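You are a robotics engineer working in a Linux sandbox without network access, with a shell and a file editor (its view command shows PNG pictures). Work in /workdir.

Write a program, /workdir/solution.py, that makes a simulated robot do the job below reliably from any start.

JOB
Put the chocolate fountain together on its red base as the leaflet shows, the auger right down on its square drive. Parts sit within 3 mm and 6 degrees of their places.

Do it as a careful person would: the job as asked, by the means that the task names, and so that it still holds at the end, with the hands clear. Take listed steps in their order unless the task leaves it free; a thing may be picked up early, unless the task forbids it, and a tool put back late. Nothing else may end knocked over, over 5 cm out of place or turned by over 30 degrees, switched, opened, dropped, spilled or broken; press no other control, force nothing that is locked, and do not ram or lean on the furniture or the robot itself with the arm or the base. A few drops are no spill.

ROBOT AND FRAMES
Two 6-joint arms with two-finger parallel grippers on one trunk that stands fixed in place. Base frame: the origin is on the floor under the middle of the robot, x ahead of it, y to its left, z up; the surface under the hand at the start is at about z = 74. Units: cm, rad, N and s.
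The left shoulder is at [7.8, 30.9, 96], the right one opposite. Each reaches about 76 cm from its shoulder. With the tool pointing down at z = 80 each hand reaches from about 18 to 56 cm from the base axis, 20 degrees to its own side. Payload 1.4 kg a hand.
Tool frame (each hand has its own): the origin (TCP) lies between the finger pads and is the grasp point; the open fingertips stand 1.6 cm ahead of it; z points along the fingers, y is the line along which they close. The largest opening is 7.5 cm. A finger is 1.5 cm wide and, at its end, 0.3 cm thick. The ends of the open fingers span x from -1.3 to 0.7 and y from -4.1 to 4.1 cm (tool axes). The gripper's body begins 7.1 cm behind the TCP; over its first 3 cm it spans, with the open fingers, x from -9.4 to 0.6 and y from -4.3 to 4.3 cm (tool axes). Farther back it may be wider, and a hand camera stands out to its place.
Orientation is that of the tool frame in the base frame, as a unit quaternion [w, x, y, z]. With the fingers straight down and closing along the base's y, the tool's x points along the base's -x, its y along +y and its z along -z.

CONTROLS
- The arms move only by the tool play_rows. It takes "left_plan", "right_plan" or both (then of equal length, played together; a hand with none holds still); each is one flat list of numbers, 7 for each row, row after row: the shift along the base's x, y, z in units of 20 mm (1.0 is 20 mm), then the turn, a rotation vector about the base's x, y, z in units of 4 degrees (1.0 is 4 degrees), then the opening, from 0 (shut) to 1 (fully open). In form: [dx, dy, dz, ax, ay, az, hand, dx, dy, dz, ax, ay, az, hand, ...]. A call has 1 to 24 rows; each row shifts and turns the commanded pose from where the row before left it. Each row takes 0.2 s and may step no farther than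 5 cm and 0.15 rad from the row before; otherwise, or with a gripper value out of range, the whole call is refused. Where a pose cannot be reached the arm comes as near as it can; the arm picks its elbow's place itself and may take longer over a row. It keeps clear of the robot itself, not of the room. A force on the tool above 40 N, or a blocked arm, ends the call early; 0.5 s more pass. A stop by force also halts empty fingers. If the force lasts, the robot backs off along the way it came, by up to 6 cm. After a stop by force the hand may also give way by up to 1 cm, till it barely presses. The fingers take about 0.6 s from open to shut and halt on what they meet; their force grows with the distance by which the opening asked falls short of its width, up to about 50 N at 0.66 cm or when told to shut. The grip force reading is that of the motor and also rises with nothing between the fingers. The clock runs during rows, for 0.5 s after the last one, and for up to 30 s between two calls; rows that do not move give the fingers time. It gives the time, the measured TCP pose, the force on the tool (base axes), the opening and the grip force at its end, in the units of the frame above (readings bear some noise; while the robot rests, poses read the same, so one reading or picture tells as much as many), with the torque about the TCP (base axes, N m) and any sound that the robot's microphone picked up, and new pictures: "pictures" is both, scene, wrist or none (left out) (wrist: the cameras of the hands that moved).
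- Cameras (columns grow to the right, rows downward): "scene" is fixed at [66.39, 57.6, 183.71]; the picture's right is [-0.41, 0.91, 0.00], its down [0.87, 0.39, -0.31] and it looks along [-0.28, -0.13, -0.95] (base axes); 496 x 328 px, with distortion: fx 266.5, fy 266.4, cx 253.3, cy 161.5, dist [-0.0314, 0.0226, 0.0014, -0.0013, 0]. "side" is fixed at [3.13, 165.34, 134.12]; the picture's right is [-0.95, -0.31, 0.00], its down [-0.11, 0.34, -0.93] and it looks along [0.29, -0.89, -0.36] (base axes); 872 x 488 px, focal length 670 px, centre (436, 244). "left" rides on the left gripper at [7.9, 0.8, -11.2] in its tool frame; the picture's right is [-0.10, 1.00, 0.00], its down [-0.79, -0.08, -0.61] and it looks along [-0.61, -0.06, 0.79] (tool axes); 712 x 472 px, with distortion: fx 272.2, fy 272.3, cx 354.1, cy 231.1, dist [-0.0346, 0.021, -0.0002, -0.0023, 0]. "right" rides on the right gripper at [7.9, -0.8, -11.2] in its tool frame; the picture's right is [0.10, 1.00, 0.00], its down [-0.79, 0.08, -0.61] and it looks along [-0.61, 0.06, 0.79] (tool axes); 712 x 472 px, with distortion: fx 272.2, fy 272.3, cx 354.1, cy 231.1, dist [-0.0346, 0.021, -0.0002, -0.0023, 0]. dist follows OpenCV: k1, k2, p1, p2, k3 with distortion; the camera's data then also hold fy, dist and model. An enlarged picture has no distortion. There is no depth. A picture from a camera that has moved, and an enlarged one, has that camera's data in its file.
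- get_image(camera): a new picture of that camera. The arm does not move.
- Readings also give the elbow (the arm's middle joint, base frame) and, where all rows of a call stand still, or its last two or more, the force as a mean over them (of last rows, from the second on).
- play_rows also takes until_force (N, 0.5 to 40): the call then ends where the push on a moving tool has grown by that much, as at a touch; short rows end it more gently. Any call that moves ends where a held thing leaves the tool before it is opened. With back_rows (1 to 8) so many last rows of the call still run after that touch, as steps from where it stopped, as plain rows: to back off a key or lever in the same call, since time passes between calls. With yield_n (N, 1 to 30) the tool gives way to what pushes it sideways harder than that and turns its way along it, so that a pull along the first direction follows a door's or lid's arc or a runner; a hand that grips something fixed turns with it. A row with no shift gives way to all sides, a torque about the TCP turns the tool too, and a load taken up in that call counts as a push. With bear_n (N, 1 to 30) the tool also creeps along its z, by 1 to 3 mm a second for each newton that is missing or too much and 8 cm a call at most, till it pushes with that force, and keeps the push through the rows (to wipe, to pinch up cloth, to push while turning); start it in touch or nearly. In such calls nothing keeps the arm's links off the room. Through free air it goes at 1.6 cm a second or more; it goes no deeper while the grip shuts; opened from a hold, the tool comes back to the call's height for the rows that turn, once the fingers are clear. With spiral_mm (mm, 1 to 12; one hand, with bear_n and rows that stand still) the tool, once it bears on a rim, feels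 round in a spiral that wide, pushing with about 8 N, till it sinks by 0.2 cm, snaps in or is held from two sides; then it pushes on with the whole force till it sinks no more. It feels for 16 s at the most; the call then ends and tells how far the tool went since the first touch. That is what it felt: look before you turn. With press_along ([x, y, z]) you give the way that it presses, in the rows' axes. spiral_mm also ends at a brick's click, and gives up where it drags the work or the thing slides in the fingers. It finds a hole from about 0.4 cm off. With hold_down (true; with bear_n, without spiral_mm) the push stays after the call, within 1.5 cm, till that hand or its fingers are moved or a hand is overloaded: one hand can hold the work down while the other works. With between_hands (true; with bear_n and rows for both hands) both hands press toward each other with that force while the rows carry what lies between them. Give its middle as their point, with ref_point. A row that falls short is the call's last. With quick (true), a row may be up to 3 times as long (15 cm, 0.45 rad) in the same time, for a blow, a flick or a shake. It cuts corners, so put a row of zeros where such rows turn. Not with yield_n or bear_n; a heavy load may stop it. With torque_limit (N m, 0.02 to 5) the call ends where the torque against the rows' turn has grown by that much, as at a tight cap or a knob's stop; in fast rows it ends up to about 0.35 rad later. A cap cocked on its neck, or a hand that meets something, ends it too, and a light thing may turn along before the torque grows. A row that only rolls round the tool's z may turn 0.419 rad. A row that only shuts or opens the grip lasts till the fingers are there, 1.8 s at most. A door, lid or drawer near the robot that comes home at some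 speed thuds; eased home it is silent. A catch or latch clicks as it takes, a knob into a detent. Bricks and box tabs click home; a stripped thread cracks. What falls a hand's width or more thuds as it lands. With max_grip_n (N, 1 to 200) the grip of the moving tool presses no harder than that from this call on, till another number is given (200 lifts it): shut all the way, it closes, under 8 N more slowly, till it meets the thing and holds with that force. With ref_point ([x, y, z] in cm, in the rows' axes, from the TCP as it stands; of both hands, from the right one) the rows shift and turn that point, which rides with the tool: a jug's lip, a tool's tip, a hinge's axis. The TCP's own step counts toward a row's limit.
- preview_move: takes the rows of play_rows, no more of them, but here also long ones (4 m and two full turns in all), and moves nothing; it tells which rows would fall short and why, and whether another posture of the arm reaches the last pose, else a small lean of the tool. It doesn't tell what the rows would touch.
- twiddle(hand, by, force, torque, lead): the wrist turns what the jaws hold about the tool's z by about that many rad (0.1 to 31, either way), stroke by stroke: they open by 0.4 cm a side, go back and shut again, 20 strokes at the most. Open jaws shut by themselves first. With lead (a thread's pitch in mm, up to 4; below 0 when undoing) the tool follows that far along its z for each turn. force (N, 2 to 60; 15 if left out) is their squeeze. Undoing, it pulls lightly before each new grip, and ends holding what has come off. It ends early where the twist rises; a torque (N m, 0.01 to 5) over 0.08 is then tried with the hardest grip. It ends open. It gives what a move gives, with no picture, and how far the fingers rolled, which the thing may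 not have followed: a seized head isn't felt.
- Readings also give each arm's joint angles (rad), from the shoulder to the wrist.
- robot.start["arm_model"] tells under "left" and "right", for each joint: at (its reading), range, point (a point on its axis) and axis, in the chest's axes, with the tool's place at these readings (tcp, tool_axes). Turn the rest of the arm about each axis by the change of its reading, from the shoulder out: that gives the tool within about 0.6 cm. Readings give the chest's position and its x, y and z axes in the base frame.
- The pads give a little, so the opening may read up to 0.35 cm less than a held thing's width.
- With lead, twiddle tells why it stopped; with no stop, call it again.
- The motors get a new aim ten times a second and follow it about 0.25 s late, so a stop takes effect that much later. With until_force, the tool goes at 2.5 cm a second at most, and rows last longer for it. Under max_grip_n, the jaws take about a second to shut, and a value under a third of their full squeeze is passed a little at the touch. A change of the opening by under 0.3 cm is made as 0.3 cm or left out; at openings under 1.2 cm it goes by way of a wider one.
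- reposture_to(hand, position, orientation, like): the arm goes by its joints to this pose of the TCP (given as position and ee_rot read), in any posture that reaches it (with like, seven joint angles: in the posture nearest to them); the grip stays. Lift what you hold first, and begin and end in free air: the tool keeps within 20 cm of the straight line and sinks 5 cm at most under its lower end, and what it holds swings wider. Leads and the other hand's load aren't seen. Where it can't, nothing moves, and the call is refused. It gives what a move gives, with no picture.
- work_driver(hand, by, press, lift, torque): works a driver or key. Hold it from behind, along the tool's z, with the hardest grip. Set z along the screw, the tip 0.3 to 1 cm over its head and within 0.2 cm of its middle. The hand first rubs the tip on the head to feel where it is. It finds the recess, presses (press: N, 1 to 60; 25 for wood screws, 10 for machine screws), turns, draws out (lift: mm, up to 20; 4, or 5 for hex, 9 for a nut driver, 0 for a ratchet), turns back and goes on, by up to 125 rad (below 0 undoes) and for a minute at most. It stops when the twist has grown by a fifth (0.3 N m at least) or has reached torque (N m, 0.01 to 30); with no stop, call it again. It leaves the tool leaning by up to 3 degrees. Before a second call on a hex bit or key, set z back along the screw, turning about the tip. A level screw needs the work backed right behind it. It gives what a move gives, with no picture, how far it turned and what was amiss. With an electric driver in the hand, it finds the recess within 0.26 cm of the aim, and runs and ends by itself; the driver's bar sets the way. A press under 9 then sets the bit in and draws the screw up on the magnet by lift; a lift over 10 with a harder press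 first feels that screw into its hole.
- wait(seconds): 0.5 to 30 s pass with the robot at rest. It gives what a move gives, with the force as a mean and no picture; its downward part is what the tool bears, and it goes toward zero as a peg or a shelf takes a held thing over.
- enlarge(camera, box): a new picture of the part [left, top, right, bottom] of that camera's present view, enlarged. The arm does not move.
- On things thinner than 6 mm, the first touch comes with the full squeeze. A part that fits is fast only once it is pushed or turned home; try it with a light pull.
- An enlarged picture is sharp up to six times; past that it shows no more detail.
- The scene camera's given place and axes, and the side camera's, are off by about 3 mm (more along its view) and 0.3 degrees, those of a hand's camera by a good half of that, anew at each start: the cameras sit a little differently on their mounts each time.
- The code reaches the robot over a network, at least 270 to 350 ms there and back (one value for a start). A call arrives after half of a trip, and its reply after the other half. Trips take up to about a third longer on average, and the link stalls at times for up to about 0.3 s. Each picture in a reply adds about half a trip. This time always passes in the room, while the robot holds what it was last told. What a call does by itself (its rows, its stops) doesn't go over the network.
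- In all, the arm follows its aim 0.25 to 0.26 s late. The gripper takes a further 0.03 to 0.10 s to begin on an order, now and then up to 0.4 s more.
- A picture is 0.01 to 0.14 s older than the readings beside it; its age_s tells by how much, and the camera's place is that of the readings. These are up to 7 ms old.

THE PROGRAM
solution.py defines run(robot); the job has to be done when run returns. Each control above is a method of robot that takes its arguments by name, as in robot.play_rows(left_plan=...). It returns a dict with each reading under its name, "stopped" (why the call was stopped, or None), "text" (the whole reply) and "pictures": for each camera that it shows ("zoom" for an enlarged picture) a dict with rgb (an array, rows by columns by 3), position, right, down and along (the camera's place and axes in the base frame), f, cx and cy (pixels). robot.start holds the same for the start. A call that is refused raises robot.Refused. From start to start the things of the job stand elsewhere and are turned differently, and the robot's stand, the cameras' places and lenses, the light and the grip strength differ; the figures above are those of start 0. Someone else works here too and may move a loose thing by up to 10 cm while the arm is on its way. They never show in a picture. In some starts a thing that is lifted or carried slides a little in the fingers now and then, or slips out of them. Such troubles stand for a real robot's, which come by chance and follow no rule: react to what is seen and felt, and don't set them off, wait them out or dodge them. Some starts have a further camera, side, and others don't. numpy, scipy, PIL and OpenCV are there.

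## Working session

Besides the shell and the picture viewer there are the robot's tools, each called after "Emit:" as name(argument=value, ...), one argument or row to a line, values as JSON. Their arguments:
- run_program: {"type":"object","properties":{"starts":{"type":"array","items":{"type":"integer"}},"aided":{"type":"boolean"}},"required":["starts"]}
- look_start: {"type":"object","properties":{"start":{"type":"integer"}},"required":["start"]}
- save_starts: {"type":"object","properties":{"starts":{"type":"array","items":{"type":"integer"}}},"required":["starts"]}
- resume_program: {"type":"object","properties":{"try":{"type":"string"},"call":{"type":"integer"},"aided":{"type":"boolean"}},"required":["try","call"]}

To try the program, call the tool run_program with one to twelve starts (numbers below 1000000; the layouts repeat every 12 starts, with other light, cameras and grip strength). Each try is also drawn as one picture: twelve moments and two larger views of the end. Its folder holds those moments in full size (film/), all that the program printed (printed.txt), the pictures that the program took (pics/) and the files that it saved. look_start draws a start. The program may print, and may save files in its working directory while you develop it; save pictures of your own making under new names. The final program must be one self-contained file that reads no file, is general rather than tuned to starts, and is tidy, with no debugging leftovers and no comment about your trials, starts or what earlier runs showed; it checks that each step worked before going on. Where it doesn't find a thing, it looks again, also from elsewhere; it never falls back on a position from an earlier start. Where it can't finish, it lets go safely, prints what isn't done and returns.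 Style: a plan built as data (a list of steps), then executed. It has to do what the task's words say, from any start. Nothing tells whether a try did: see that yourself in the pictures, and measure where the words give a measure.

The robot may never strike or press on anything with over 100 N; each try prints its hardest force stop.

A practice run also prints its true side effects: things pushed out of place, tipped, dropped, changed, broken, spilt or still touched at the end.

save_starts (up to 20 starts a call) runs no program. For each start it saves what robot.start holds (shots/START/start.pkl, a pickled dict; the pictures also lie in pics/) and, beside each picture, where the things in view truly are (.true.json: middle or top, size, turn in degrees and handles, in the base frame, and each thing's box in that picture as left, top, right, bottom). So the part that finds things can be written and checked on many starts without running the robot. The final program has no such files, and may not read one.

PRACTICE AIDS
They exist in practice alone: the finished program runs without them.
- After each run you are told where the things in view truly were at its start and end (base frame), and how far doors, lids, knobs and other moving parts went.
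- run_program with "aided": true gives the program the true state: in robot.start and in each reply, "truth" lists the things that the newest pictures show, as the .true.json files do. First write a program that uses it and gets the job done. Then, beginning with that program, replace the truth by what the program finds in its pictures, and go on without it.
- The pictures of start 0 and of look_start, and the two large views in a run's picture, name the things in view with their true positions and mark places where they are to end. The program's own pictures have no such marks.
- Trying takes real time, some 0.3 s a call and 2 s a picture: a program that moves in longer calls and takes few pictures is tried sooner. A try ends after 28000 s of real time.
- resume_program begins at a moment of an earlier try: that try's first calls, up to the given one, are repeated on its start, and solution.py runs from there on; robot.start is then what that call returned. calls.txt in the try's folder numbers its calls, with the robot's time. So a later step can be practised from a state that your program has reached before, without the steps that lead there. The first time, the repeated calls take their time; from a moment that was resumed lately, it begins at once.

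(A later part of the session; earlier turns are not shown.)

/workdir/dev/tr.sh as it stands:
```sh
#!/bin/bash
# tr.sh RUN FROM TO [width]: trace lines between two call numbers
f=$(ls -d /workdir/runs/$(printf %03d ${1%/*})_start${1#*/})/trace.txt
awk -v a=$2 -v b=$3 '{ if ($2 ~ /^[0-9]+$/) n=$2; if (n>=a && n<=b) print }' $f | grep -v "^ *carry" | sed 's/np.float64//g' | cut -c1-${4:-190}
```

Emit:
run_program(
  starts=[166,167,170,171,173,174,175,248,249,250,251,254],
  aided=true,
)

```text
start 166: the program ran to its end; ended at 203 s after 129 calls; force stops 0; side effects: none; picture: runs/031_start166/film.png
truly, at the start (base frame, cm): fountain base middle [51.1, 6.9, 79.1], turned -136.0 degrees; fountain bowl middle [63.6, 27.8, 76.1], turned -84.0 degrees; fountain auger middle [26.9, -7.4, 83.2], turned -160.0 degrees; fountain tower middle [41.0, 17.0, 81.7], turned 178.0 degrees; large fountain tier middle [48.6, -17.8, 75.6], turned 52.0 degrees; middle fountain tier middle [36.9, -30.7, 75.6], turned 127.0 degrees; small fountain tier middle [63.9, -3.8, 75.6], turned 174.0 degrees; fountain crown middle [73.0, 8.0, 75.3], turned -134.0 degrees; peg board middle [31.6, -5.7, 75.1], turned -160.0 degrees
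truly, at the end (base frame, cm): fountain base middle [51.1, 6.9, 79.1], turned -136.0 degrees; fountain bowl middle [51.3, 6.5, 83.1], turned -81.0 degrees; fountain auger middle [26.9, -7.4, 83.2], turned -160.0 degrees; fountain tower middle [41.0, 17.0, 81.7], turned 178.0 degrees; large fountain tier middle [48.6, -17.8, 75.6], turned 52.0 degrees; middle fountain tier middle [36.9, -30.7, 75.6], turned 127.0 degrees; small fountain tier middle [63.9, -3.8, 75.6], turned 174.0 degrees; fountain crown middle [73.0, 8.0, 75.3], turned -134.0 degrees; leaflet middle [-1.5, -93.2, 87.3], turned -135.0 degrees; barrel seal middle [-21.6, -54.8, 74.2], turned -135.0 degrees; parts block middle [-21.6, -70.4, 75.5], turned -135.0 degrees
INJECTED carry to [77.4 28.8] 71.4 5.751967010642749
Not fitted: auger, tower, large, middle, small, crown (TEST ENDS: bowl is on)
real 354s calls 129 cpu 17 {'play_rows': 201, 'get_image': 68, 'enlarge': 22, 'wait': 41}

start 167: the program ran to its end; ended at 207 s after 114 calls; force stops 0; side effects: none; picture: runs/031_start167/film.png
truly, at the start (base frame, cm): fountain base middle [53.6, 8.4, 79.1], turned 137.0 degrees; fountain bowl middle [69.0, 24.9, 76.1], turned -146.0 degrees; fountain auger middle [24.4, -9.0, 83.2], turned -134.0 degrees; fountain tower middle [34.1, 10.3, 81.7], turned -176.0 degrees; large fountain tier middle [51.6, -16.4, 75.6], turned -138.0 degrees; middle fountain tier middle [40.1, -26.7, 75.6], turned -126.0 degrees; small fountain tier middle [64.3, -7.7, 75.6], turned -155.0 degrees; fountain crown middle [71.4, 0.7, 75.3], turned -75.0 degrees; peg board middle [27.9, -5.4, 75.1], turned -134.0 degrees
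truly, at the end (base frame, cm): fountain base middle [53.6, 8.4, 79.1], turned 137.0 degrees; fountain bowl middle [53.4, 8.1, 83.1], turned -155.0 degrees; fountain auger middle [24.4, -9.0, 83.2], turned -134.0 degrees; fountain tower middle [34.1, 10.3, 81.7], turned -176.0 degrees; large fountain tier middle [51.6, -16.4, 75.6], turned -138.0 degrees; middle fountain tier middle [40.1, -26.7, 75.6], turned -126.0 degrees; small fountain tier middle [64.3, -7.7, 75.6], turned -155.0 degrees; fountain crown middle [71.4, 0.7, 75.3], turned -75.0 degrees; star die middle [-18.0, -66.8, 77.1], turned -135.0 degrees; leaflet middle [-1.5, -93.2, 87.3], turned -135.0 degrees; barrel seal middle [-21.6, -54.8, 74.2], turned -135.0 degrees; parts block middle [-21.6, -70.4, 75.5], turned -135.0 degrees
INJECTED carry to [78.7 21.6] 73.2 6.519354092279541
bowl: the bowl has been moved
Not fitted: auger, tower, large, middle, small, crown (TEST ENDS: bowl is on)
real 414s calls 114 cpu 45 {'play_rows': 216, 'get_image': 58, 'enlarge': 56, 'wait': 34}

start 170: the program ran to its end; ended at 197 s after 127 calls; force stops 0; side effects: none; picture: runs/031_start170/film.png
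truly, at the start (base frame, cm): fountain base middle [48.0, 9.7, 79.1], turned -132.0 degrees; fountain bowl middle [64.5, 26.2, 76.1], turned 38.0 degrees; fountain auger middle [22.9, -8.3, 83.2], turned -146.0 degrees; fountain tower middle [29.9, -6.7, 82.7], turned -142.0 degrees; large fountain tier middle [55.5, -18.7, 75.6], turned 54.0 degrees; middle fountain tier middle [36.3, -24.3, 75.6], turned -126.0 degrees; small fountain tier middle [64.1, -6.4, 75.6], turned -42.0 degrees; fountain crown middle [76.1, 10.3, 75.3], turned 43.0 degrees; peg board middle [27.0, -5.4, 75.1], turned -146.0 degrees
truly, at the end (base frame, cm): fountain base middle [48.0, 9.7, 79.1], turned -132.0 degrees; fountain bowl middle [48.3, 9.4, 83.1], turned 46.0 degrees; fountain auger middle [22.9, -8.3, 83.2], turned -146.0 degrees; fountain tower middle [29.9, -6.7, 82.7], turned -142.0 degrees; large fountain tier middle [55.5, -18.7, 75.6], turned 54.0 degrees; middle fountain tier middle [36.3, -24.3, 75.6], turned -126.0 degrees; small fountain tier middle [64.1, -6.4, 75.6], turned -42.0 degrees; fountain crown middle [76.1, 10.3, 75.3], turned 43.0 degrees; leaflet middle [-1.5, -93.2, 87.3], turned -135.0 degrees; parts block middle [-21.6, -70.4, 75.5], turned -135.0 degrees
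INJECTED carry to [77.8 28.8] 71.8 5.980985530661664
Not fitted: auger, tower, large, middle, small, crown (TEST ENDS: bowl is on)
real 362s calls 127 cpu 19 {'play_rows': 188, 'get_image': 72, 'enlarge': 38, 'wait': 40}

start 171: the program ran to its end; ended at 245 s after 145 calls; force stops 0; side effects: none; picture: runs/031_start171/film.png
truly, at the start (base frame, cm): fountain base middle [51.5, 6.5, 79.1], turned -137.0 degrees; fountain bowl middle [66.6, 25.4, 76.1], turned -53.0 degrees; fountain auger middle [25.8, -5.8, 83.2], turned -138.0 degrees; fountain tower middle [43.3, 17.0, 81.7], turned -29.0 degrees; large fountain tier middle [41.3, -15.1, 75.6], turned -130.0 degrees; middle fountain tier middle [34.6, -35.8, 75.6], turned -20.0 degrees; small fountain tier middle [66.3, -7.0, 75.6], turned 131.0 degrees; fountain crown middle [72.9, 3.8, 75.3], turned 77.0 degrees; peg board middle [29.5, -2.5, 75.1], turned -138.0 degrees
truly, at the end (base frame, cm): fountain base middle [51.5, 6.5, 79.1], turned -137.0 degrees; fountain bowl middle [51.8, 6.2, 83.1], turned -54.0 degrees; fountain auger middle [25.8, -5.8, 83.2], turned -138.0 degrees; fountain tower middle [43.3, 17.0, 81.7], turned -29.0 degrees; large fountain tier middle [41.3, -15.1, 75.6], turned -130.0 degrees; middle fountain tier middle [34.6, -35.8, 75.6], turned -20.0 degrees; small fountain tier middle [66.3, -7.0, 75.6], turned 131.0 degrees; fountain crown middle [72.9, 3.8, 75.3], turned 77.0 degrees; star die middle [-18.0, -66.8, 77.1], turned -135.0 degrees; leaflet middle [-1.5, -93.2, 87.3], turned -135.0 degrees
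INJECTED carry to [78.6 27.8] 72.6 6.081678900325532
   STOPPED 91 stopped in row 5 (left hand): the held thing left the tool; the comman
bowl: the bowl is not where it was
Not fitted: auger, tower, large, middle, small, crown (TEST ENDS: bowl is on)
real 430s calls 145 cpu 19 {'play_rows': 246, 'get_image': 86, 'enlarge': 26, 'wait': 51}

start 173: the program ran to its end; ended at 202 s after 127 calls; force stops 0; side effects: none; picture: runs/031_start173/film.png
truly, at the start (base frame, cm): fountain base middle [51.1, 6.6, 79.1], turned -137.0 degrees; fountain bowl middle [64.0, 25.0, 76.1], turned -135.0 degrees; fountain auger middle [25.0, -8.8, 83.2], turned -144.0 degrees; fountain tower middle [37.3, 11.7, 81.7], turned -160.0 degrees; large fountain tier middle [49.6, -18.9, 75.6], turned -144.0 degrees; middle fountain tier middle [30.4, -26.8, 75.6], turned -23.0 degrees; small fountain tier middle [71.6, 8.7, 75.6], turned 52.0 degrees; fountain crown middle [59.9, -4.0, 75.3], turned -38.0 degrees; peg board middle [29.0, -5.9, 75.1], turned -144.0 degrees
truly, at the end (base frame, cm): fountain base middle [51.1, 6.6, 79.1], turned -137.0 degrees; fountain bowl middle [51.4, 6.3, 83.1], turned -135.0 degrees; fountain auger middle [25.0, -8.8, 83.2], turned -144.0 degrees; fountain tower middle [37.3, 11.7, 81.7], turned -160.0 degrees; large fountain tier middle [49.6, -18.9, 75.6], turned -144.0 degrees; middle fountain tier middle [30.4, -26.8, 75.6], turned -23.0 degrees; small fountain tier middle [71.6, 8.7, 75.6], turned 52.0 degrees; fountain crown middle [59.9, -4.0, 75.3], turned -38.0 degrees; star die middle [-18.0, -66.8, 77.1], turned -135.0 degrees; leaflet middle [-1.5, -93.2, 87.3], turned -135.0 degrees; parts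 block middle [-21.6, -70.4, 75.5], turned -135.0 degrees; barrel seal middle [-21.6, -54.8, 74.2], turned -135.0 degrees
INJECTED carry to [78.  25.1] 72.2 6.026159210887169
Not fitted: auger, tower, large, middle, small, crown (TEST ENDS: bowl is on)
real 349s calls 127 cpu 18 {'play_rows': 183, 'get_image': 70, 'enlarge': 32, 'wait': 42}

start 174: the program ran to its end; ended at 213 s after 132 calls; force stops 0; side effects: none; picture: runs/031_start174/film.png
truly, at the start (base frame, cm): fountain base middle [51.9, 10.7, 79.1], turned 39.0 degrees; fountain bowl middle [67.6, 28.7, 76.1], turned -38.0 degrees; fountain auger middle [27.9, -6.1, 83.2], turned -137.0 degrees; fountain tower middle [35.1, 4.7, 82.7], turned 51.0 degrees; large fountain tier middle [46.0, -13.8, 75.6], turned 53.0 degrees; middle fountain tier middle [32.3, -24.1, 75.6], turned -140.0 degrees; small fountain tier middle [66.8, -5.7, 75.6], turned -74.0 degrees; fountain crown middle [77.7, 12.2, 75.3], turned 136.0 degrees; peg board middle [31.6, -2.6, 75.1], turned -137.0 degrees
truly, at the end (base frame, cm): fountain base middle [51.9, 10.7, 79.1], turned 39.0 degrees; fountain bowl middle [51.7, 11.0, 83.1], turned -31.0 degrees; fountain auger middle [27.9, -6.1, 83.2], turned -137.0 degrees; fountain tower middle [35.1, 4.7, 82.7], turned 51.0 degrees; large fountain tier middle [46.0, -13.8, 75.6], turned 53.0 degrees; middle fountain tier middle [32.3, -24.1, 75.6], turned -140.0 degrees; small fountain tier middle [66.8, -5.7, 75.6], turned -74.0 degrees; fountain crown middle [77.7, 12.2, 75.3], turned 136.0 degrees; leaflet middle [-1.5, -93.2, 87.3], turned -135.0 degrees; parts block middle [-21.6, -70.4, 75.5], turned -135.0 degrees
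INJECTED carry to [78.6 35. ] 72.7 6.242740211513479
Not fitted: auger, tower, large, middle, small, crown (TEST ENDS: bowl is on)
real 403s calls 132 cpu 26 {'play_rows': 213, 'get_image': 71, 'enlarge': 43, 'wait': 46}

start 175: the program ran to its end; ended at 229 s after 138 calls; force stops 0; side effects: none; picture: runs/031_start175/film.png
truly, at the start (base frame, cm): fountain base middle [50.8, 9.1, 79.1], turned -153.0 degrees; fountain bowl middle [65.5, 29.1, 76.1], turned 169.0 degrees; fountain auger middle [25.7, -5.8, 83.2], turned -132.0 degrees; fountain tower middle [36.5, -10.5, 81.7], turned -136.0 degrees; large fountain tier middle [46.0, -18.9, 75.6], turned -39.0 degrees; middle fountain tier middle [31.0, -32.0, 75.6], turned -162.0 degrees; small fountain tier middle [69.0, -0.3, 75.6], turned -9.0 degrees; fountain crown middle [79.7, 19.5, 75.3], turned 136.0 degrees; peg board middle [29.1, -2.1, 75.1], turned -132.0 degrees
truly, at the end (base frame, cm): fountain base middle [50.8, 9.1, 79.1], turned -153.0 degrees; fountain bowl middle [51.0, 8.7, 83.1], turned 169.0 degrees; fountain auger middle [25.7, -5.8, 83.2], turned -132.0 degrees; fountain tower middle [36.5, -10.5, 81.7], turned -136.0 degrees; large fountain tier middle [46.0, -18.9, 75.6], turned -39.0 degrees; middle fountain tier middle [31.0, -32.0, 75.6], turned -162.0 degrees; small fountain tier middle [69.0, -0.3, 75.6], turned -9.0 degrees; fountain crown middle [79.7, 19.5, 75.3], turned 136.0 degrees; star die middle [-18.0, -66.8, 77.1], turned -135.0 degrees; leaflet middle [-1.5, -93.2, 87.3], turned -135.0 degrees; parts block middle [-21.6, -70.4, 75.5], turned -135.0 degrees
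INJECTED carry to [77.3 34.7] 71.4 5.80826605850519
Not fitted: auger, tower, large, middle, small, crown (TEST ENDS: bowl is on)
real 404s calls 138 cpu 24 {'play_rows': 209, 'get_image': 74, 'enlarge': 43, 'wait': 47}

start 248: the program ran to its end; ended at 532 s after 295 calls; force stops 0; side effects: none; picture: runs/031_start248/film.png
truly, at the start (base frame, cm): fountain base middle [46.9, 8.8, 79.1], turned -134.0 degrees; fountain bowl middle [65.7, 29.3, 76.1], turned 164.0 degrees; fountain auger middle [27.2, -6.2, 83.2], turned -164.0 degrees; fountain tower middle [33.1, -24.3, 76.2], turned 177.0 degrees; large fountain tier middle [54.5, -17.1, 75.6], turned 119.0 degrees; middle fountain tier middle [24.2, -22.1, 75.6], turned 136.0 degrees; small fountain tier middle [68.8, 2.8, 75.6], turned -6.0 degrees; fountain crown middle [79.8, 19.3, 75.3], turned -39.0 degrees; peg board middle [32.0, -4.9, 75.1], turned -164.0 degrees
truly, at the end (base frame, cm): fountain base middle [46.9, 8.8, 79.1], turned -134.0 degrees; fountain bowl middle [75.3, 37.6, 76.1], turned 167.0 degrees; fountain auger middle [27.2, -6.2, 83.2], turned -164.0 degrees; fountain tower middle [33.1, -24.3, 76.2], turned 177.0 degrees; large fountain tier middle [54.5, -17.1, 75.6], turned 119.0 degrees; middle fountain tier middle [24.2, -22.1, 75.6], turned 136.0 degrees; small fountain tier middle [68.8, 2.8, 75.6], turned -6.0 degrees; fountain crown middle [79.8, 19.3, 75.3], turned -39.0 degrees; peg board middle [32.0, -4.9, 75.1], turned -164.0 degrees; star die middle [-18.0, -66.8, 77.1], turned -135.0 degrees; parts block middle [-21.6, -70.4, 75.5], turned -135.0 degrees; leaflet middle [-1.5, -93.2, 87.3], turned -135.0 degrees
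INJECTED carry to [76.8 38.2] 71.3 5.710063060334381
   STOPPED 57 stopped in row 9 (left hand): the arm was blocked; the commanded pose 
bowl: the left arm was stopped in row 9 (left hand): the arm was blocked; the commanded pose is now the measured one
   STOPPED 58 stopped in row 2 (left hand): the arm was blocked; the commanded pose 
bowl: the left arm was stopped in row 2 (left hand): the arm was blocked; the commanded pose is now the measured one
bowl: the bowl is not where it was
bowl: the bowl is not between the fingers
bowl: the bowl is out of reach for that grasp
bowl: the bowl has been moved
bowl: the bowl is not between the fingers
bowl: the bowl has been moved
   STOPPED 225 stopped in row 6 (left hand): the arm was blocked; the commanded pose 
bowl: the left arm was stopped in row 6 (left hand): the arm was blocked; the commanded pose is now the measured one
bowl: the bowl is not between the fingers
bowl: the bowl is not between the fingers
bowl: the bowl is out of reach for that grasp
Not fitted: bowl, auger, tower, large, middle, small, crown (too many setbacks)
real 742s calls 295 cpu 57 {'play_rows': 432, 'get_image': 93, 'enlarge': 68, 'wait': 83}

start 249: the program ran to its end; ended at 156 s after 104 calls; force stops 0; side effects: none; picture: runs/031_start249/film.png
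truly, at the start (base frame, cm): fountain base middle [40.2, 46.8, 79.1], turned -85.0 degrees; fountain bowl middle [38.3, 78.7, 76.1], turned -77.0 degrees; fountain auger middle [33.2, 16.6, 83.2], turned -91.0 degrees; fountain tower middle [31.0, 23.3, 82.7], turned -71.0 degrees; large fountain tier middle [52.9, 27.9, 75.6], turned -117.0 degrees; middle fountain tier middle [53.1, 9.6, 75.6], turned -76.0 degrees; small fountain tier middle [58.9, 50.2, 75.6], turned -63.0 degrees; fountain crown middle [58.1, 78.1, 75.3], turned 77.0 degrees; barrel seal middle [33.5, -49.0, 74.2], turned -90.0 degrees; star die middle [44.5, -55.0, 77.1], turned -90.0 degrees; parts block middle [44.5, -60.0, 75.5], turned -90.0 degrees; press piston middle [33.5, -60.0, 75.5], turned -90.0 degrees; peg board middle [33.3, 21.6, 75.1], turned -91.0 degrees; press barrel middle [33.5, -71.0, 79.0], turned -90.0 degrees
truly, at the end (base frame, cm): fountain base middle [40.2, 46.8, 79.1], turned -85.0 degrees; fountain bowl middle [40.6, 46.9, 83.1], turned -107.0 degrees; fountain auger middle [33.2, 16.6, 83.2], turned -91.0 degrees; fountain tower middle [31.0, 23.3, 82.7], turned -71.0 degrees; large fountain tier middle [52.9, 27.9, 75.6], turned -117.0 degrees; middle fountain tier middle [53.1, 9.6, 75.6], turned -76.0 degrees; small fountain tier middle [58.9, 50.2, 75.6], turned -63.0 degrees; fountain crown middle [58.1, 78.1, 75.3], turned 77.0 degrees
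INJECTED carry to [38.5 78.8] 58.6 1.1072044401900185
Not fitted: auger, tower, large, middle, small, crown (TEST ENDS: bowl is on)
real 285s calls 104 cpu 16 {'play_rows': 138, 'get_image': 60, 'enlarge': 38, 'wait': 30}

start 250: the program ran to its end; ended at 161 s after 101 calls; force stops 0; side effects: none; picture: runs/031_start250/film.png
truly, at the start (base frame, cm): fountain base middle [51.1, 6.9, 79.1], turned -136.0 degrees; fountain bowl middle [63.6, 27.8, 76.1], turned -84.0 degrees; fountain auger middle [26.9, -7.4, 83.2], turned -160.0 degrees; fountain tower middle [41.0, 17.0, 81.7], turned 178.0 degrees; large fountain tier middle [48.6, -17.8, 75.6], turned 52.0 degrees; middle fountain tier middle [36.9, -30.7, 75.6], turned 127.0 degrees; small fountain tier middle [63.9, -3.8, 75.6], turned 174.0 degrees; fountain crown middle [73.0, 8.0, 75.3], turned -134.0 degrees; peg board middle [31.6, -5.7, 75.1], turned -160.0 degrees
truly, at the end (base frame, cm): fountain base middle [51.1, 6.9, 79.1], turned -136.0 degrees; fountain bowl middle [51.3, 6.6, 83.1], turned -109.0 degrees; fountain auger middle [26.9, -7.4, 83.2], turned -160.0 degrees; fountain tower middle [41.0, 17.0, 81.7], turned 178.0 degrees; large fountain tier middle [48.6, -17.8, 75.6], turned 52.0 degrees; middle fountain tier middle [36.9, -30.7, 75.6], turned 127.0 degrees; small fountain tier middle [63.9, -3.8, 75.6], turned 174.0 degrees; fountain crown middle [73.0, 8.0, 75.3], turned -134.0 degrees; star die middle [-18.0, -66.8, 77.1], turned -135.0 degrees; leaflet middle [-1.5, -93.2, 87.3], turned -135.0 degrees; parts block middle [-21.6, -70.4, 75.5], turned -135.0 degrees
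INJECTED carry to [63.  28.3] 57.0 1.0266147643329036
Not fitted: auger, tower, large, middle, small, crown (TEST ENDS: bowl is on)
real 279s calls 101 cpu 18 {'play_rows': 137, 'get_image': 57, 'enlarge': 29, 'wait': 32}

start 251: the program ran to its end; ended at 233 s after 145 calls; force stops 0; side effects: none; picture: runs/031_start251/film.png
truly, at the start (base frame, cm): fountain base middle [53.6, 8.4, 79.1], turned 137.0 degrees; fountain bowl middle [69.0, 24.9, 76.1], turned -146.0 degrees; fountain auger middle [24.4, -9.0, 83.2], turned -134.0 degrees; fountain tower middle [34.1, 10.3, 81.7], turned -176.0 degrees; large fountain tier middle [51.6, -16.4, 75.6], turned -138.0 degrees; middle fountain tier middle [40.1, -26.7, 75.6], turned -126.0 degrees; small fountain tier middle [64.3, -7.7, 75.6], turned -155.0 degrees; fountain crown middle [71.4, 0.7, 75.3], turned -75.0 degrees; peg board middle [27.9, -5.4, 75.1], turned -134.0 degrees
truly, at the end (base frame, cm): fountain base middle [53.6, 8.4, 79.1], turned 137.0 degrees; fountain bowl middle [53.4, 8.1, 83.1], turned -149.0 degrees; fountain auger middle [24.4, -9.0, 83.2], turned -134.0 degrees; fountain tower middle [34.1, 10.3, 81.7], turned -176.0 degrees; large fountain tier middle [51.6, -16.4, 75.6], turned -138.0 degrees; middle fountain tier middle [40.1, -26.7, 75.6], turned -126.0 degrees; small fountain tier middle [64.3, -7.7, 75.6], turned -155.0 degrees; fountain crown middle [71.4, 0.7, 75.3], turned -75.0 degrees; leaflet middle [-1.5, -93.2, 87.3], turned -135.0 degrees; parts block middle [-21.6, -70.4, 75.5], turned -135.0 degrees
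INJECTED carry to [79.3 29.4] 73.3 6.5016398526897135
Not fitted: auger, tower, large, middle, small, crown (TEST ENDS: bowl is on)
real 409s calls 145 cpu 28 {'play_rows': 197, 'get_image': 71, 'enlarge': 63, 'wait': 43}

start 254: the program ran to its end; ended at 239 s after 133 calls; force stops 0; side effects: none; picture: runs/031_start254/film.png
truly, at the start (base frame, cm): fountain base middle [48.0, 9.7, 79.1], turned -132.0 degrees; fountain bowl middle [64.5, 26.2, 76.1], turned 38.0 degrees; fountain auger middle [22.9, -8.3, 83.2], turned -146.0 degrees; fountain tower middle [29.9, -6.7, 82.7], turned -142.0 degrees; large fountain tier middle [55.5, -18.7, 75.6], turned 54.0 degrees; middle fountain tier middle [36.3, -24.3, 75.6], turned -126.0 degrees; small fountain tier middle [64.1, -6.4, 75.6], turned -42.0 degrees; fountain crown middle [76.1, 10.3, 75.3], turned 43.0 degrees; peg board middle [27.0, -5.4, 75.1], turned -146.0 degrees
truly, at the end (base frame, cm): fountain base middle [48.0, 9.7, 79.1], turned -132.0 degrees; fountain bowl middle [48.3, 9.4, 83.1], turned 49.0 degrees; fountain auger middle [22.9, -8.3, 83.2], turned -146.0 degrees; fountain tower middle [29.9, -6.7, 82.7], turned -142.0 degrees; large fountain tier middle [55.5, -18.7, 75.6], turned 54.0 degrees; middle fountain tier middle [36.3, -24.3, 75.6], turned -126.0 degrees; small fountain tier middle [64.1, -6.4, 75.6], turned -42.0 degrees; fountain crown middle [76.1, 10.3, 75.3], turned 43.0 degrees; leaflet middle [-1.5, -93.2, 87.3], turned -135.0 degrees; parts block middle [-21.6, -70.4, 75.5], turned -135.0 degrees
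INJECTED carry to [77.3 29.4] 71.3 5.902335926631572
Not fitted: auger, tower, large, middle, small, crown (TEST ENDS: bowl is on)
real 453s calls 133 cpu 55 {'play_rows': 239, 'get_image': 71, 'enlarge': 41, 'wait': 41}
```

```bash
cd /workdir; bash dev/tr.sh 31/248 0 300 210 | grep -v "glance\|park" | cut -c1-200 | head -110
```

```text
  hunt 6 base True 3.5s [(48, 9, 0.95)] err[1.07, 0.25, -0.01] tilt 0.0/0
  hunt 7 bowl True 5.1s [(67, 30, 0.74)] err[0.99, 0.24, -0.06] tilt 0.0/0
  hunt 8 large True 4.1s [(56, -17, 0.84)] err[1.1, 0.27, -0.01] tilt 0.1/0
  hunt 9 middle True 2.9s [(25, -22, 0.76)] err[1.11, 0.34, -0.01] tilt 0.1/0
  hunt 10 small True 2.7s [(70, 3, 0.89)] err[1.07, 0.26, -0.0] tilt 0.1/0
  hunt 11 board True 3.4s [(33, -5, 0.91)] err[1.1, 0.35, 0.05] tilt 0.0/0 yaw 180
  hunt 17 auger True 23.1s [(28, -6, 0.55), (28, -6, 0.24), (38, -3, 0.19), (25, -10, 0.28), (24, -7, 0.19), (44, -2, 0.2)] err[0.95, 0.15, 0.01] tilt 0.1/0 yaw 96
  hunt 24 tower True 22.8s [(80, 20, 0.27), (34, -19, 0.23), (22, 4, 0.32), (39, 0, 0.22), (85, -10, 0.22), (38, -31, 0.36), (32, -17, 0.79)] err[1.16, 0.35, 0.03] tilt 94.5/94
  hunt 25 crown True 3.1s [(81, 20, 0.93)] err[1.02, 0.27, 0.05] tilt 0.0/0
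### INJECTED carry to [76.8 38.2] 71.3 5.710063060334381
take 25 t=16 bowl left t28 c5.7 w0.65
  look 30 l w7.5 [53.1, 33.0, 94.6] corr [0.8, 0.37, 0.66] 4.21deg bowl:0.73/581 small:0.72/120 crown:0.68/91 base:0.85/73
  look 34 l w7.5 [52.7, 25.0, 94.1] corr [-0.08, -0.14, -0.06] 0.16deg bowl:0.70/575 small:0.79/146 crown:0.65/97 base:0.87/29
  look 39 l w2.18 [54.6, 25.4, 82.8] corr [-0.36, 0.02, -0.02] 0.07deg bowl:0.76/657 crown:0.66/119 base:0.83/43
  look 42 l w2.18 [56.8, 25.8, 80.2] corr [-0.02, -0.1, 0.01] 0.09deg bowl:0.76/730 crown:0.64/118
  look 46 l w2.18 [57.5, 26.3, 78.2] corr [-0.03, -0.0, -0.02] 0.04deg bowl:0.77/388 crown:0.65/110
  look 52 l w0.29 [56.2, 26.6, 79.0] corr [0.03, -0.01, 0.04] 0.12deg bowl:0.80/408 crown:0.74/26
      held bowl off seat [16.88, 21.42, -4.37] moved [-0.28, 0.08, -0.33] 1.6deg err[0.91, 0.18, -0.08] tilt 13.9/14 | err[1.09, 0.04, -0.0]
###    STOPPED 57 stopped in row 9 (left hand): the arm was blocked; the commanded pose 
### bowl: the left arm was stopped in row 9 (left hand): the arm was blocked; the commanded pose is now the measured one
take 57 t=102 bowl left t28 c8.9 w0.65
###    STOPPED 58 stopped in row 2 (left hand): the arm was blocked; the commanded pose 
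### bowl: the left arm was stopped in row 2 (left hand): the arm was blocked; the commanded pose is now the measured one
take 58 t=104 bowl left t28 c8.9 w0.65
chase 61 t=108 tower scene 
  hunt 67 tower True 10.8s [(32, -17, 0.23), (38, -24, 0.2), (32, -17, 0.19), (35, -15, 0.17), (36, -19, 0.16), (32, -17, 0.8)] err[1.17, 0.35, 0.03] tilt 94.5/94
  look 69 l w2.18 [65.7, 38.4, 84.3] corr [0.09, 0.08, -0.05] 0.36deg bowl:0.54/702 crown:0.75/44
  look 72 l w2.18 [66.9, 38.0, 81.7] corr [-0.02, -0.09, -0.12] 0.23deg bowl:0.53/722 crown:0.74/45
  look 78 l w2.18 [67.1, 38.1, 79.0] corr [-0.0, 0.0, -0.01] 0.03deg bowl:0.19/385 crown:0.66/45
chase 78 t=130 bowl None  True
  hunt 78 bowl False 6.8s [(75, 38, 0.2), (78, 37, 0.18), (73, 44, 0.15), (70, 42, 0.13), (66, 47, 0.12), (77, 29, 0.41), (81, 31, 0.29), (85, 27, 0.4), (85, 30, 0.29), (83, 26, 0.55)] 
### bowl: the bowl is not where it was
  hunt 84 bowl True 2.8s [(76, 38, 0.74)] err[1.08, 0.21, -0.06] tilt 0.0/0
take 84 t=151 bowl left t22 c8.6 w0.65
  look 90 l w2.18 [65.1, 33.7, 82.7] corr [-0.19, -0.2, -0.21] 0.17deg bowl:0.70/737
  look 94 l w2.18 [66.5, 34.7, 79.1] corr [0.23, 0.09, 0.36] 0.80deg bowl:0.69/411
  look 101 l w2.18 [67.5, 35.0, 84.5] corr [0.53, 0.13, 0.88] 1.17deg bowl:0.68/388
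  look 108 l w2.18 [66.6, 34.9, 84.3] corr [0.28, 0.0, 0.17] 0.83deg bowl:0.71/763
### bowl: the bowl is not between the fingers
take 115 t=198 bowl left t22 c8.6 w0.65
  look 121 l w2.1 [66.7, 35.0, 86.9] corr [-0.22, 0.01, 0.06] 0.31deg bowl:0.72/703
  look 124 l w2.1 [66.7, 35.0, 87.2] corr [0.06, 0.01, -0.12] 0.14deg bowl:0.71/685
### bowl: the bowl is out of reach for that grasp
take 126 t=211 bowl left t28 c9.0 w0.65
chase 130 t=215 tower scene 
  hunt 136 tower True 12.8s [(34, -18, 0.23), (32, -17, 0.21), (36, -19, 0.17), (37, -24, 0.21), (35, -16, 0.16), (32, -17, 0.62)] err[1.28, 0.39, 0.03] tilt 94.4/94
  look 139 l w2.1 [66.2, 35.0, 86.6] corr [0.1, 0.04, 0.02] 0.34deg bowl:0.71/717
  look 146 l w2.1 [67.6, 35.8, 86.5] corr [0.03, 0.01, -1.12] 0.67deg bowl:0.70/704
  look 155 l w2.1 [67.8, 36.7, 81.1] corr [-0.59, -0.04, -1.3] 1.88deg bowl:0.16/744 crown:0.41/15
chase 155 t=250 bowl None  True
  hunt 155 bowl True 1.1s [(75, 38, 0.77)] err[-0.27, 0.53, -0.03] tilt 0.3/0
### bowl: the bowl has been moved
take 157 t=254 bowl left t22 c8.2 w0.65
  look 163 l w2.1 [67.8, 36.6, 81.0] corr [0.21, 0.02, 0.24] 0.66deg bowl:0.79/377 crown:0.48/26
  look 166 l w2.1 [67.8, 36.7, 80.0] corr [0.43, 0.07, -0.15] 0.21deg bowl:0.79/386 crown:0.76/38
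  look 175 l w2.1 [69.1, 36.8, 84.3] corr [-0.22, -0.05, 0.15] 0.48deg bowl:0.78/715
  look 182 l w2.1 [67.8, 36.5, 81.3] corr [-0.42, -0.05, -0.75] 1.35deg bowl:0.63/740
### bowl: the bowl is not between the fingers
take 189 t=292 bowl left t28 c8.9 w0.65
  look 196 l w2.1 [68.3, 35.4, 85.0] corr [-0.59, -0.08, -0.81] 1.87deg bowl:0.78/687 crown:0.43/54
  look 203 l w2.1 [71.9, 33.8, 85.3] corr [1.5, -0.2, 3.59] 5.69deg bowl:0.54/698
  look 219 l w2.1 [70.1, 32.5, 82.1] corr [0.47, -0.03, 0.68] 1.22deg bowl:0.21/707 crown:0.66/159
chase 219 t=334 bowl None  True
  hunt 219 bowl True 1.3s [(77, 38, 0.82)] err[2.05, 0.23, -0.01] tilt 0.1/0
### bowl: the bowl has been moved
take 223 t=341 bowl left t34 c9.6 w0.65
###    STOPPED 225 stopped in row 6 (left hand): the arm was blocked; the commanded pose 
### bowl: the left arm was stopped in row 6 (left hand): the arm was blocked; the commanded pose is now the measured one
take 225 t=345 bowl left t34 c9.9 w0.65
  look 231 l w2.1 [68.7, 36.7, 88.3] corr [0.03, -0.16, 0.05] 0.14deg bowl:0.47/753 crown:0.68/131 small:0.85/47
  look 237 l w2.1 [69.8, 36.9, 87.5] corr [-0.79, -0.09, -1.69] 1.97deg bowl:0.76/681 small:0.73/132 crown:0.73/128
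  look 244 l w2.1 [68.6, 37.7, 83.7] corr [0.0, 0.26, 0.02] 0.42deg bowl:0.67/397
  look 250 l w2.1 [67.9, 37.2, 83.2] corr [-0.0, -0.04, -0.01] 0.10deg bowl:0.68/390
### bowl: the bowl is not between the fingers
take 257 t=435 bowl left t34 c9.8 w0.65
  look 262 l w2.1 [64.5, 41.1, 87.2] corr [-0.0, 0.01, -0.04] 0.01deg bowl:0.74/666
  look 265 l w2.1 [66.7, 41.2, 84.3] corr [0.05, -0.1, 0.0] 0.06deg bowl:0.74/746
  look 271 l w2.1 [68.2, 41.0, 82.4] corr [-0.01, 0.01, -0.05] 0.08deg bowl:0.73/389
  look 277 l w2.1 [68.1, 41.2, 81.6] corr [-0.0, 0.04, -0.01] 0.03deg bowl:0.72/381
### bowl: the bowl is not between the fingers
take 284 t=510 bowl left t22 c10.1 w0.65
  look 291 l w2.1 [67.2, 32.7, 82.2] corr [-0.35, 0.02, -1.46] 1.20deg bowl:0.70/683
### bowl: the bowl is out of reach for that grasp
### Not fitted: bowl, auger, tower, large, middle, small, crown (too many setbacks)
### real 742s calls 295 cpu 57 {'play_rows': 432, 'get_image': 93, 'enlarge': 68, 'wait': 83}
```

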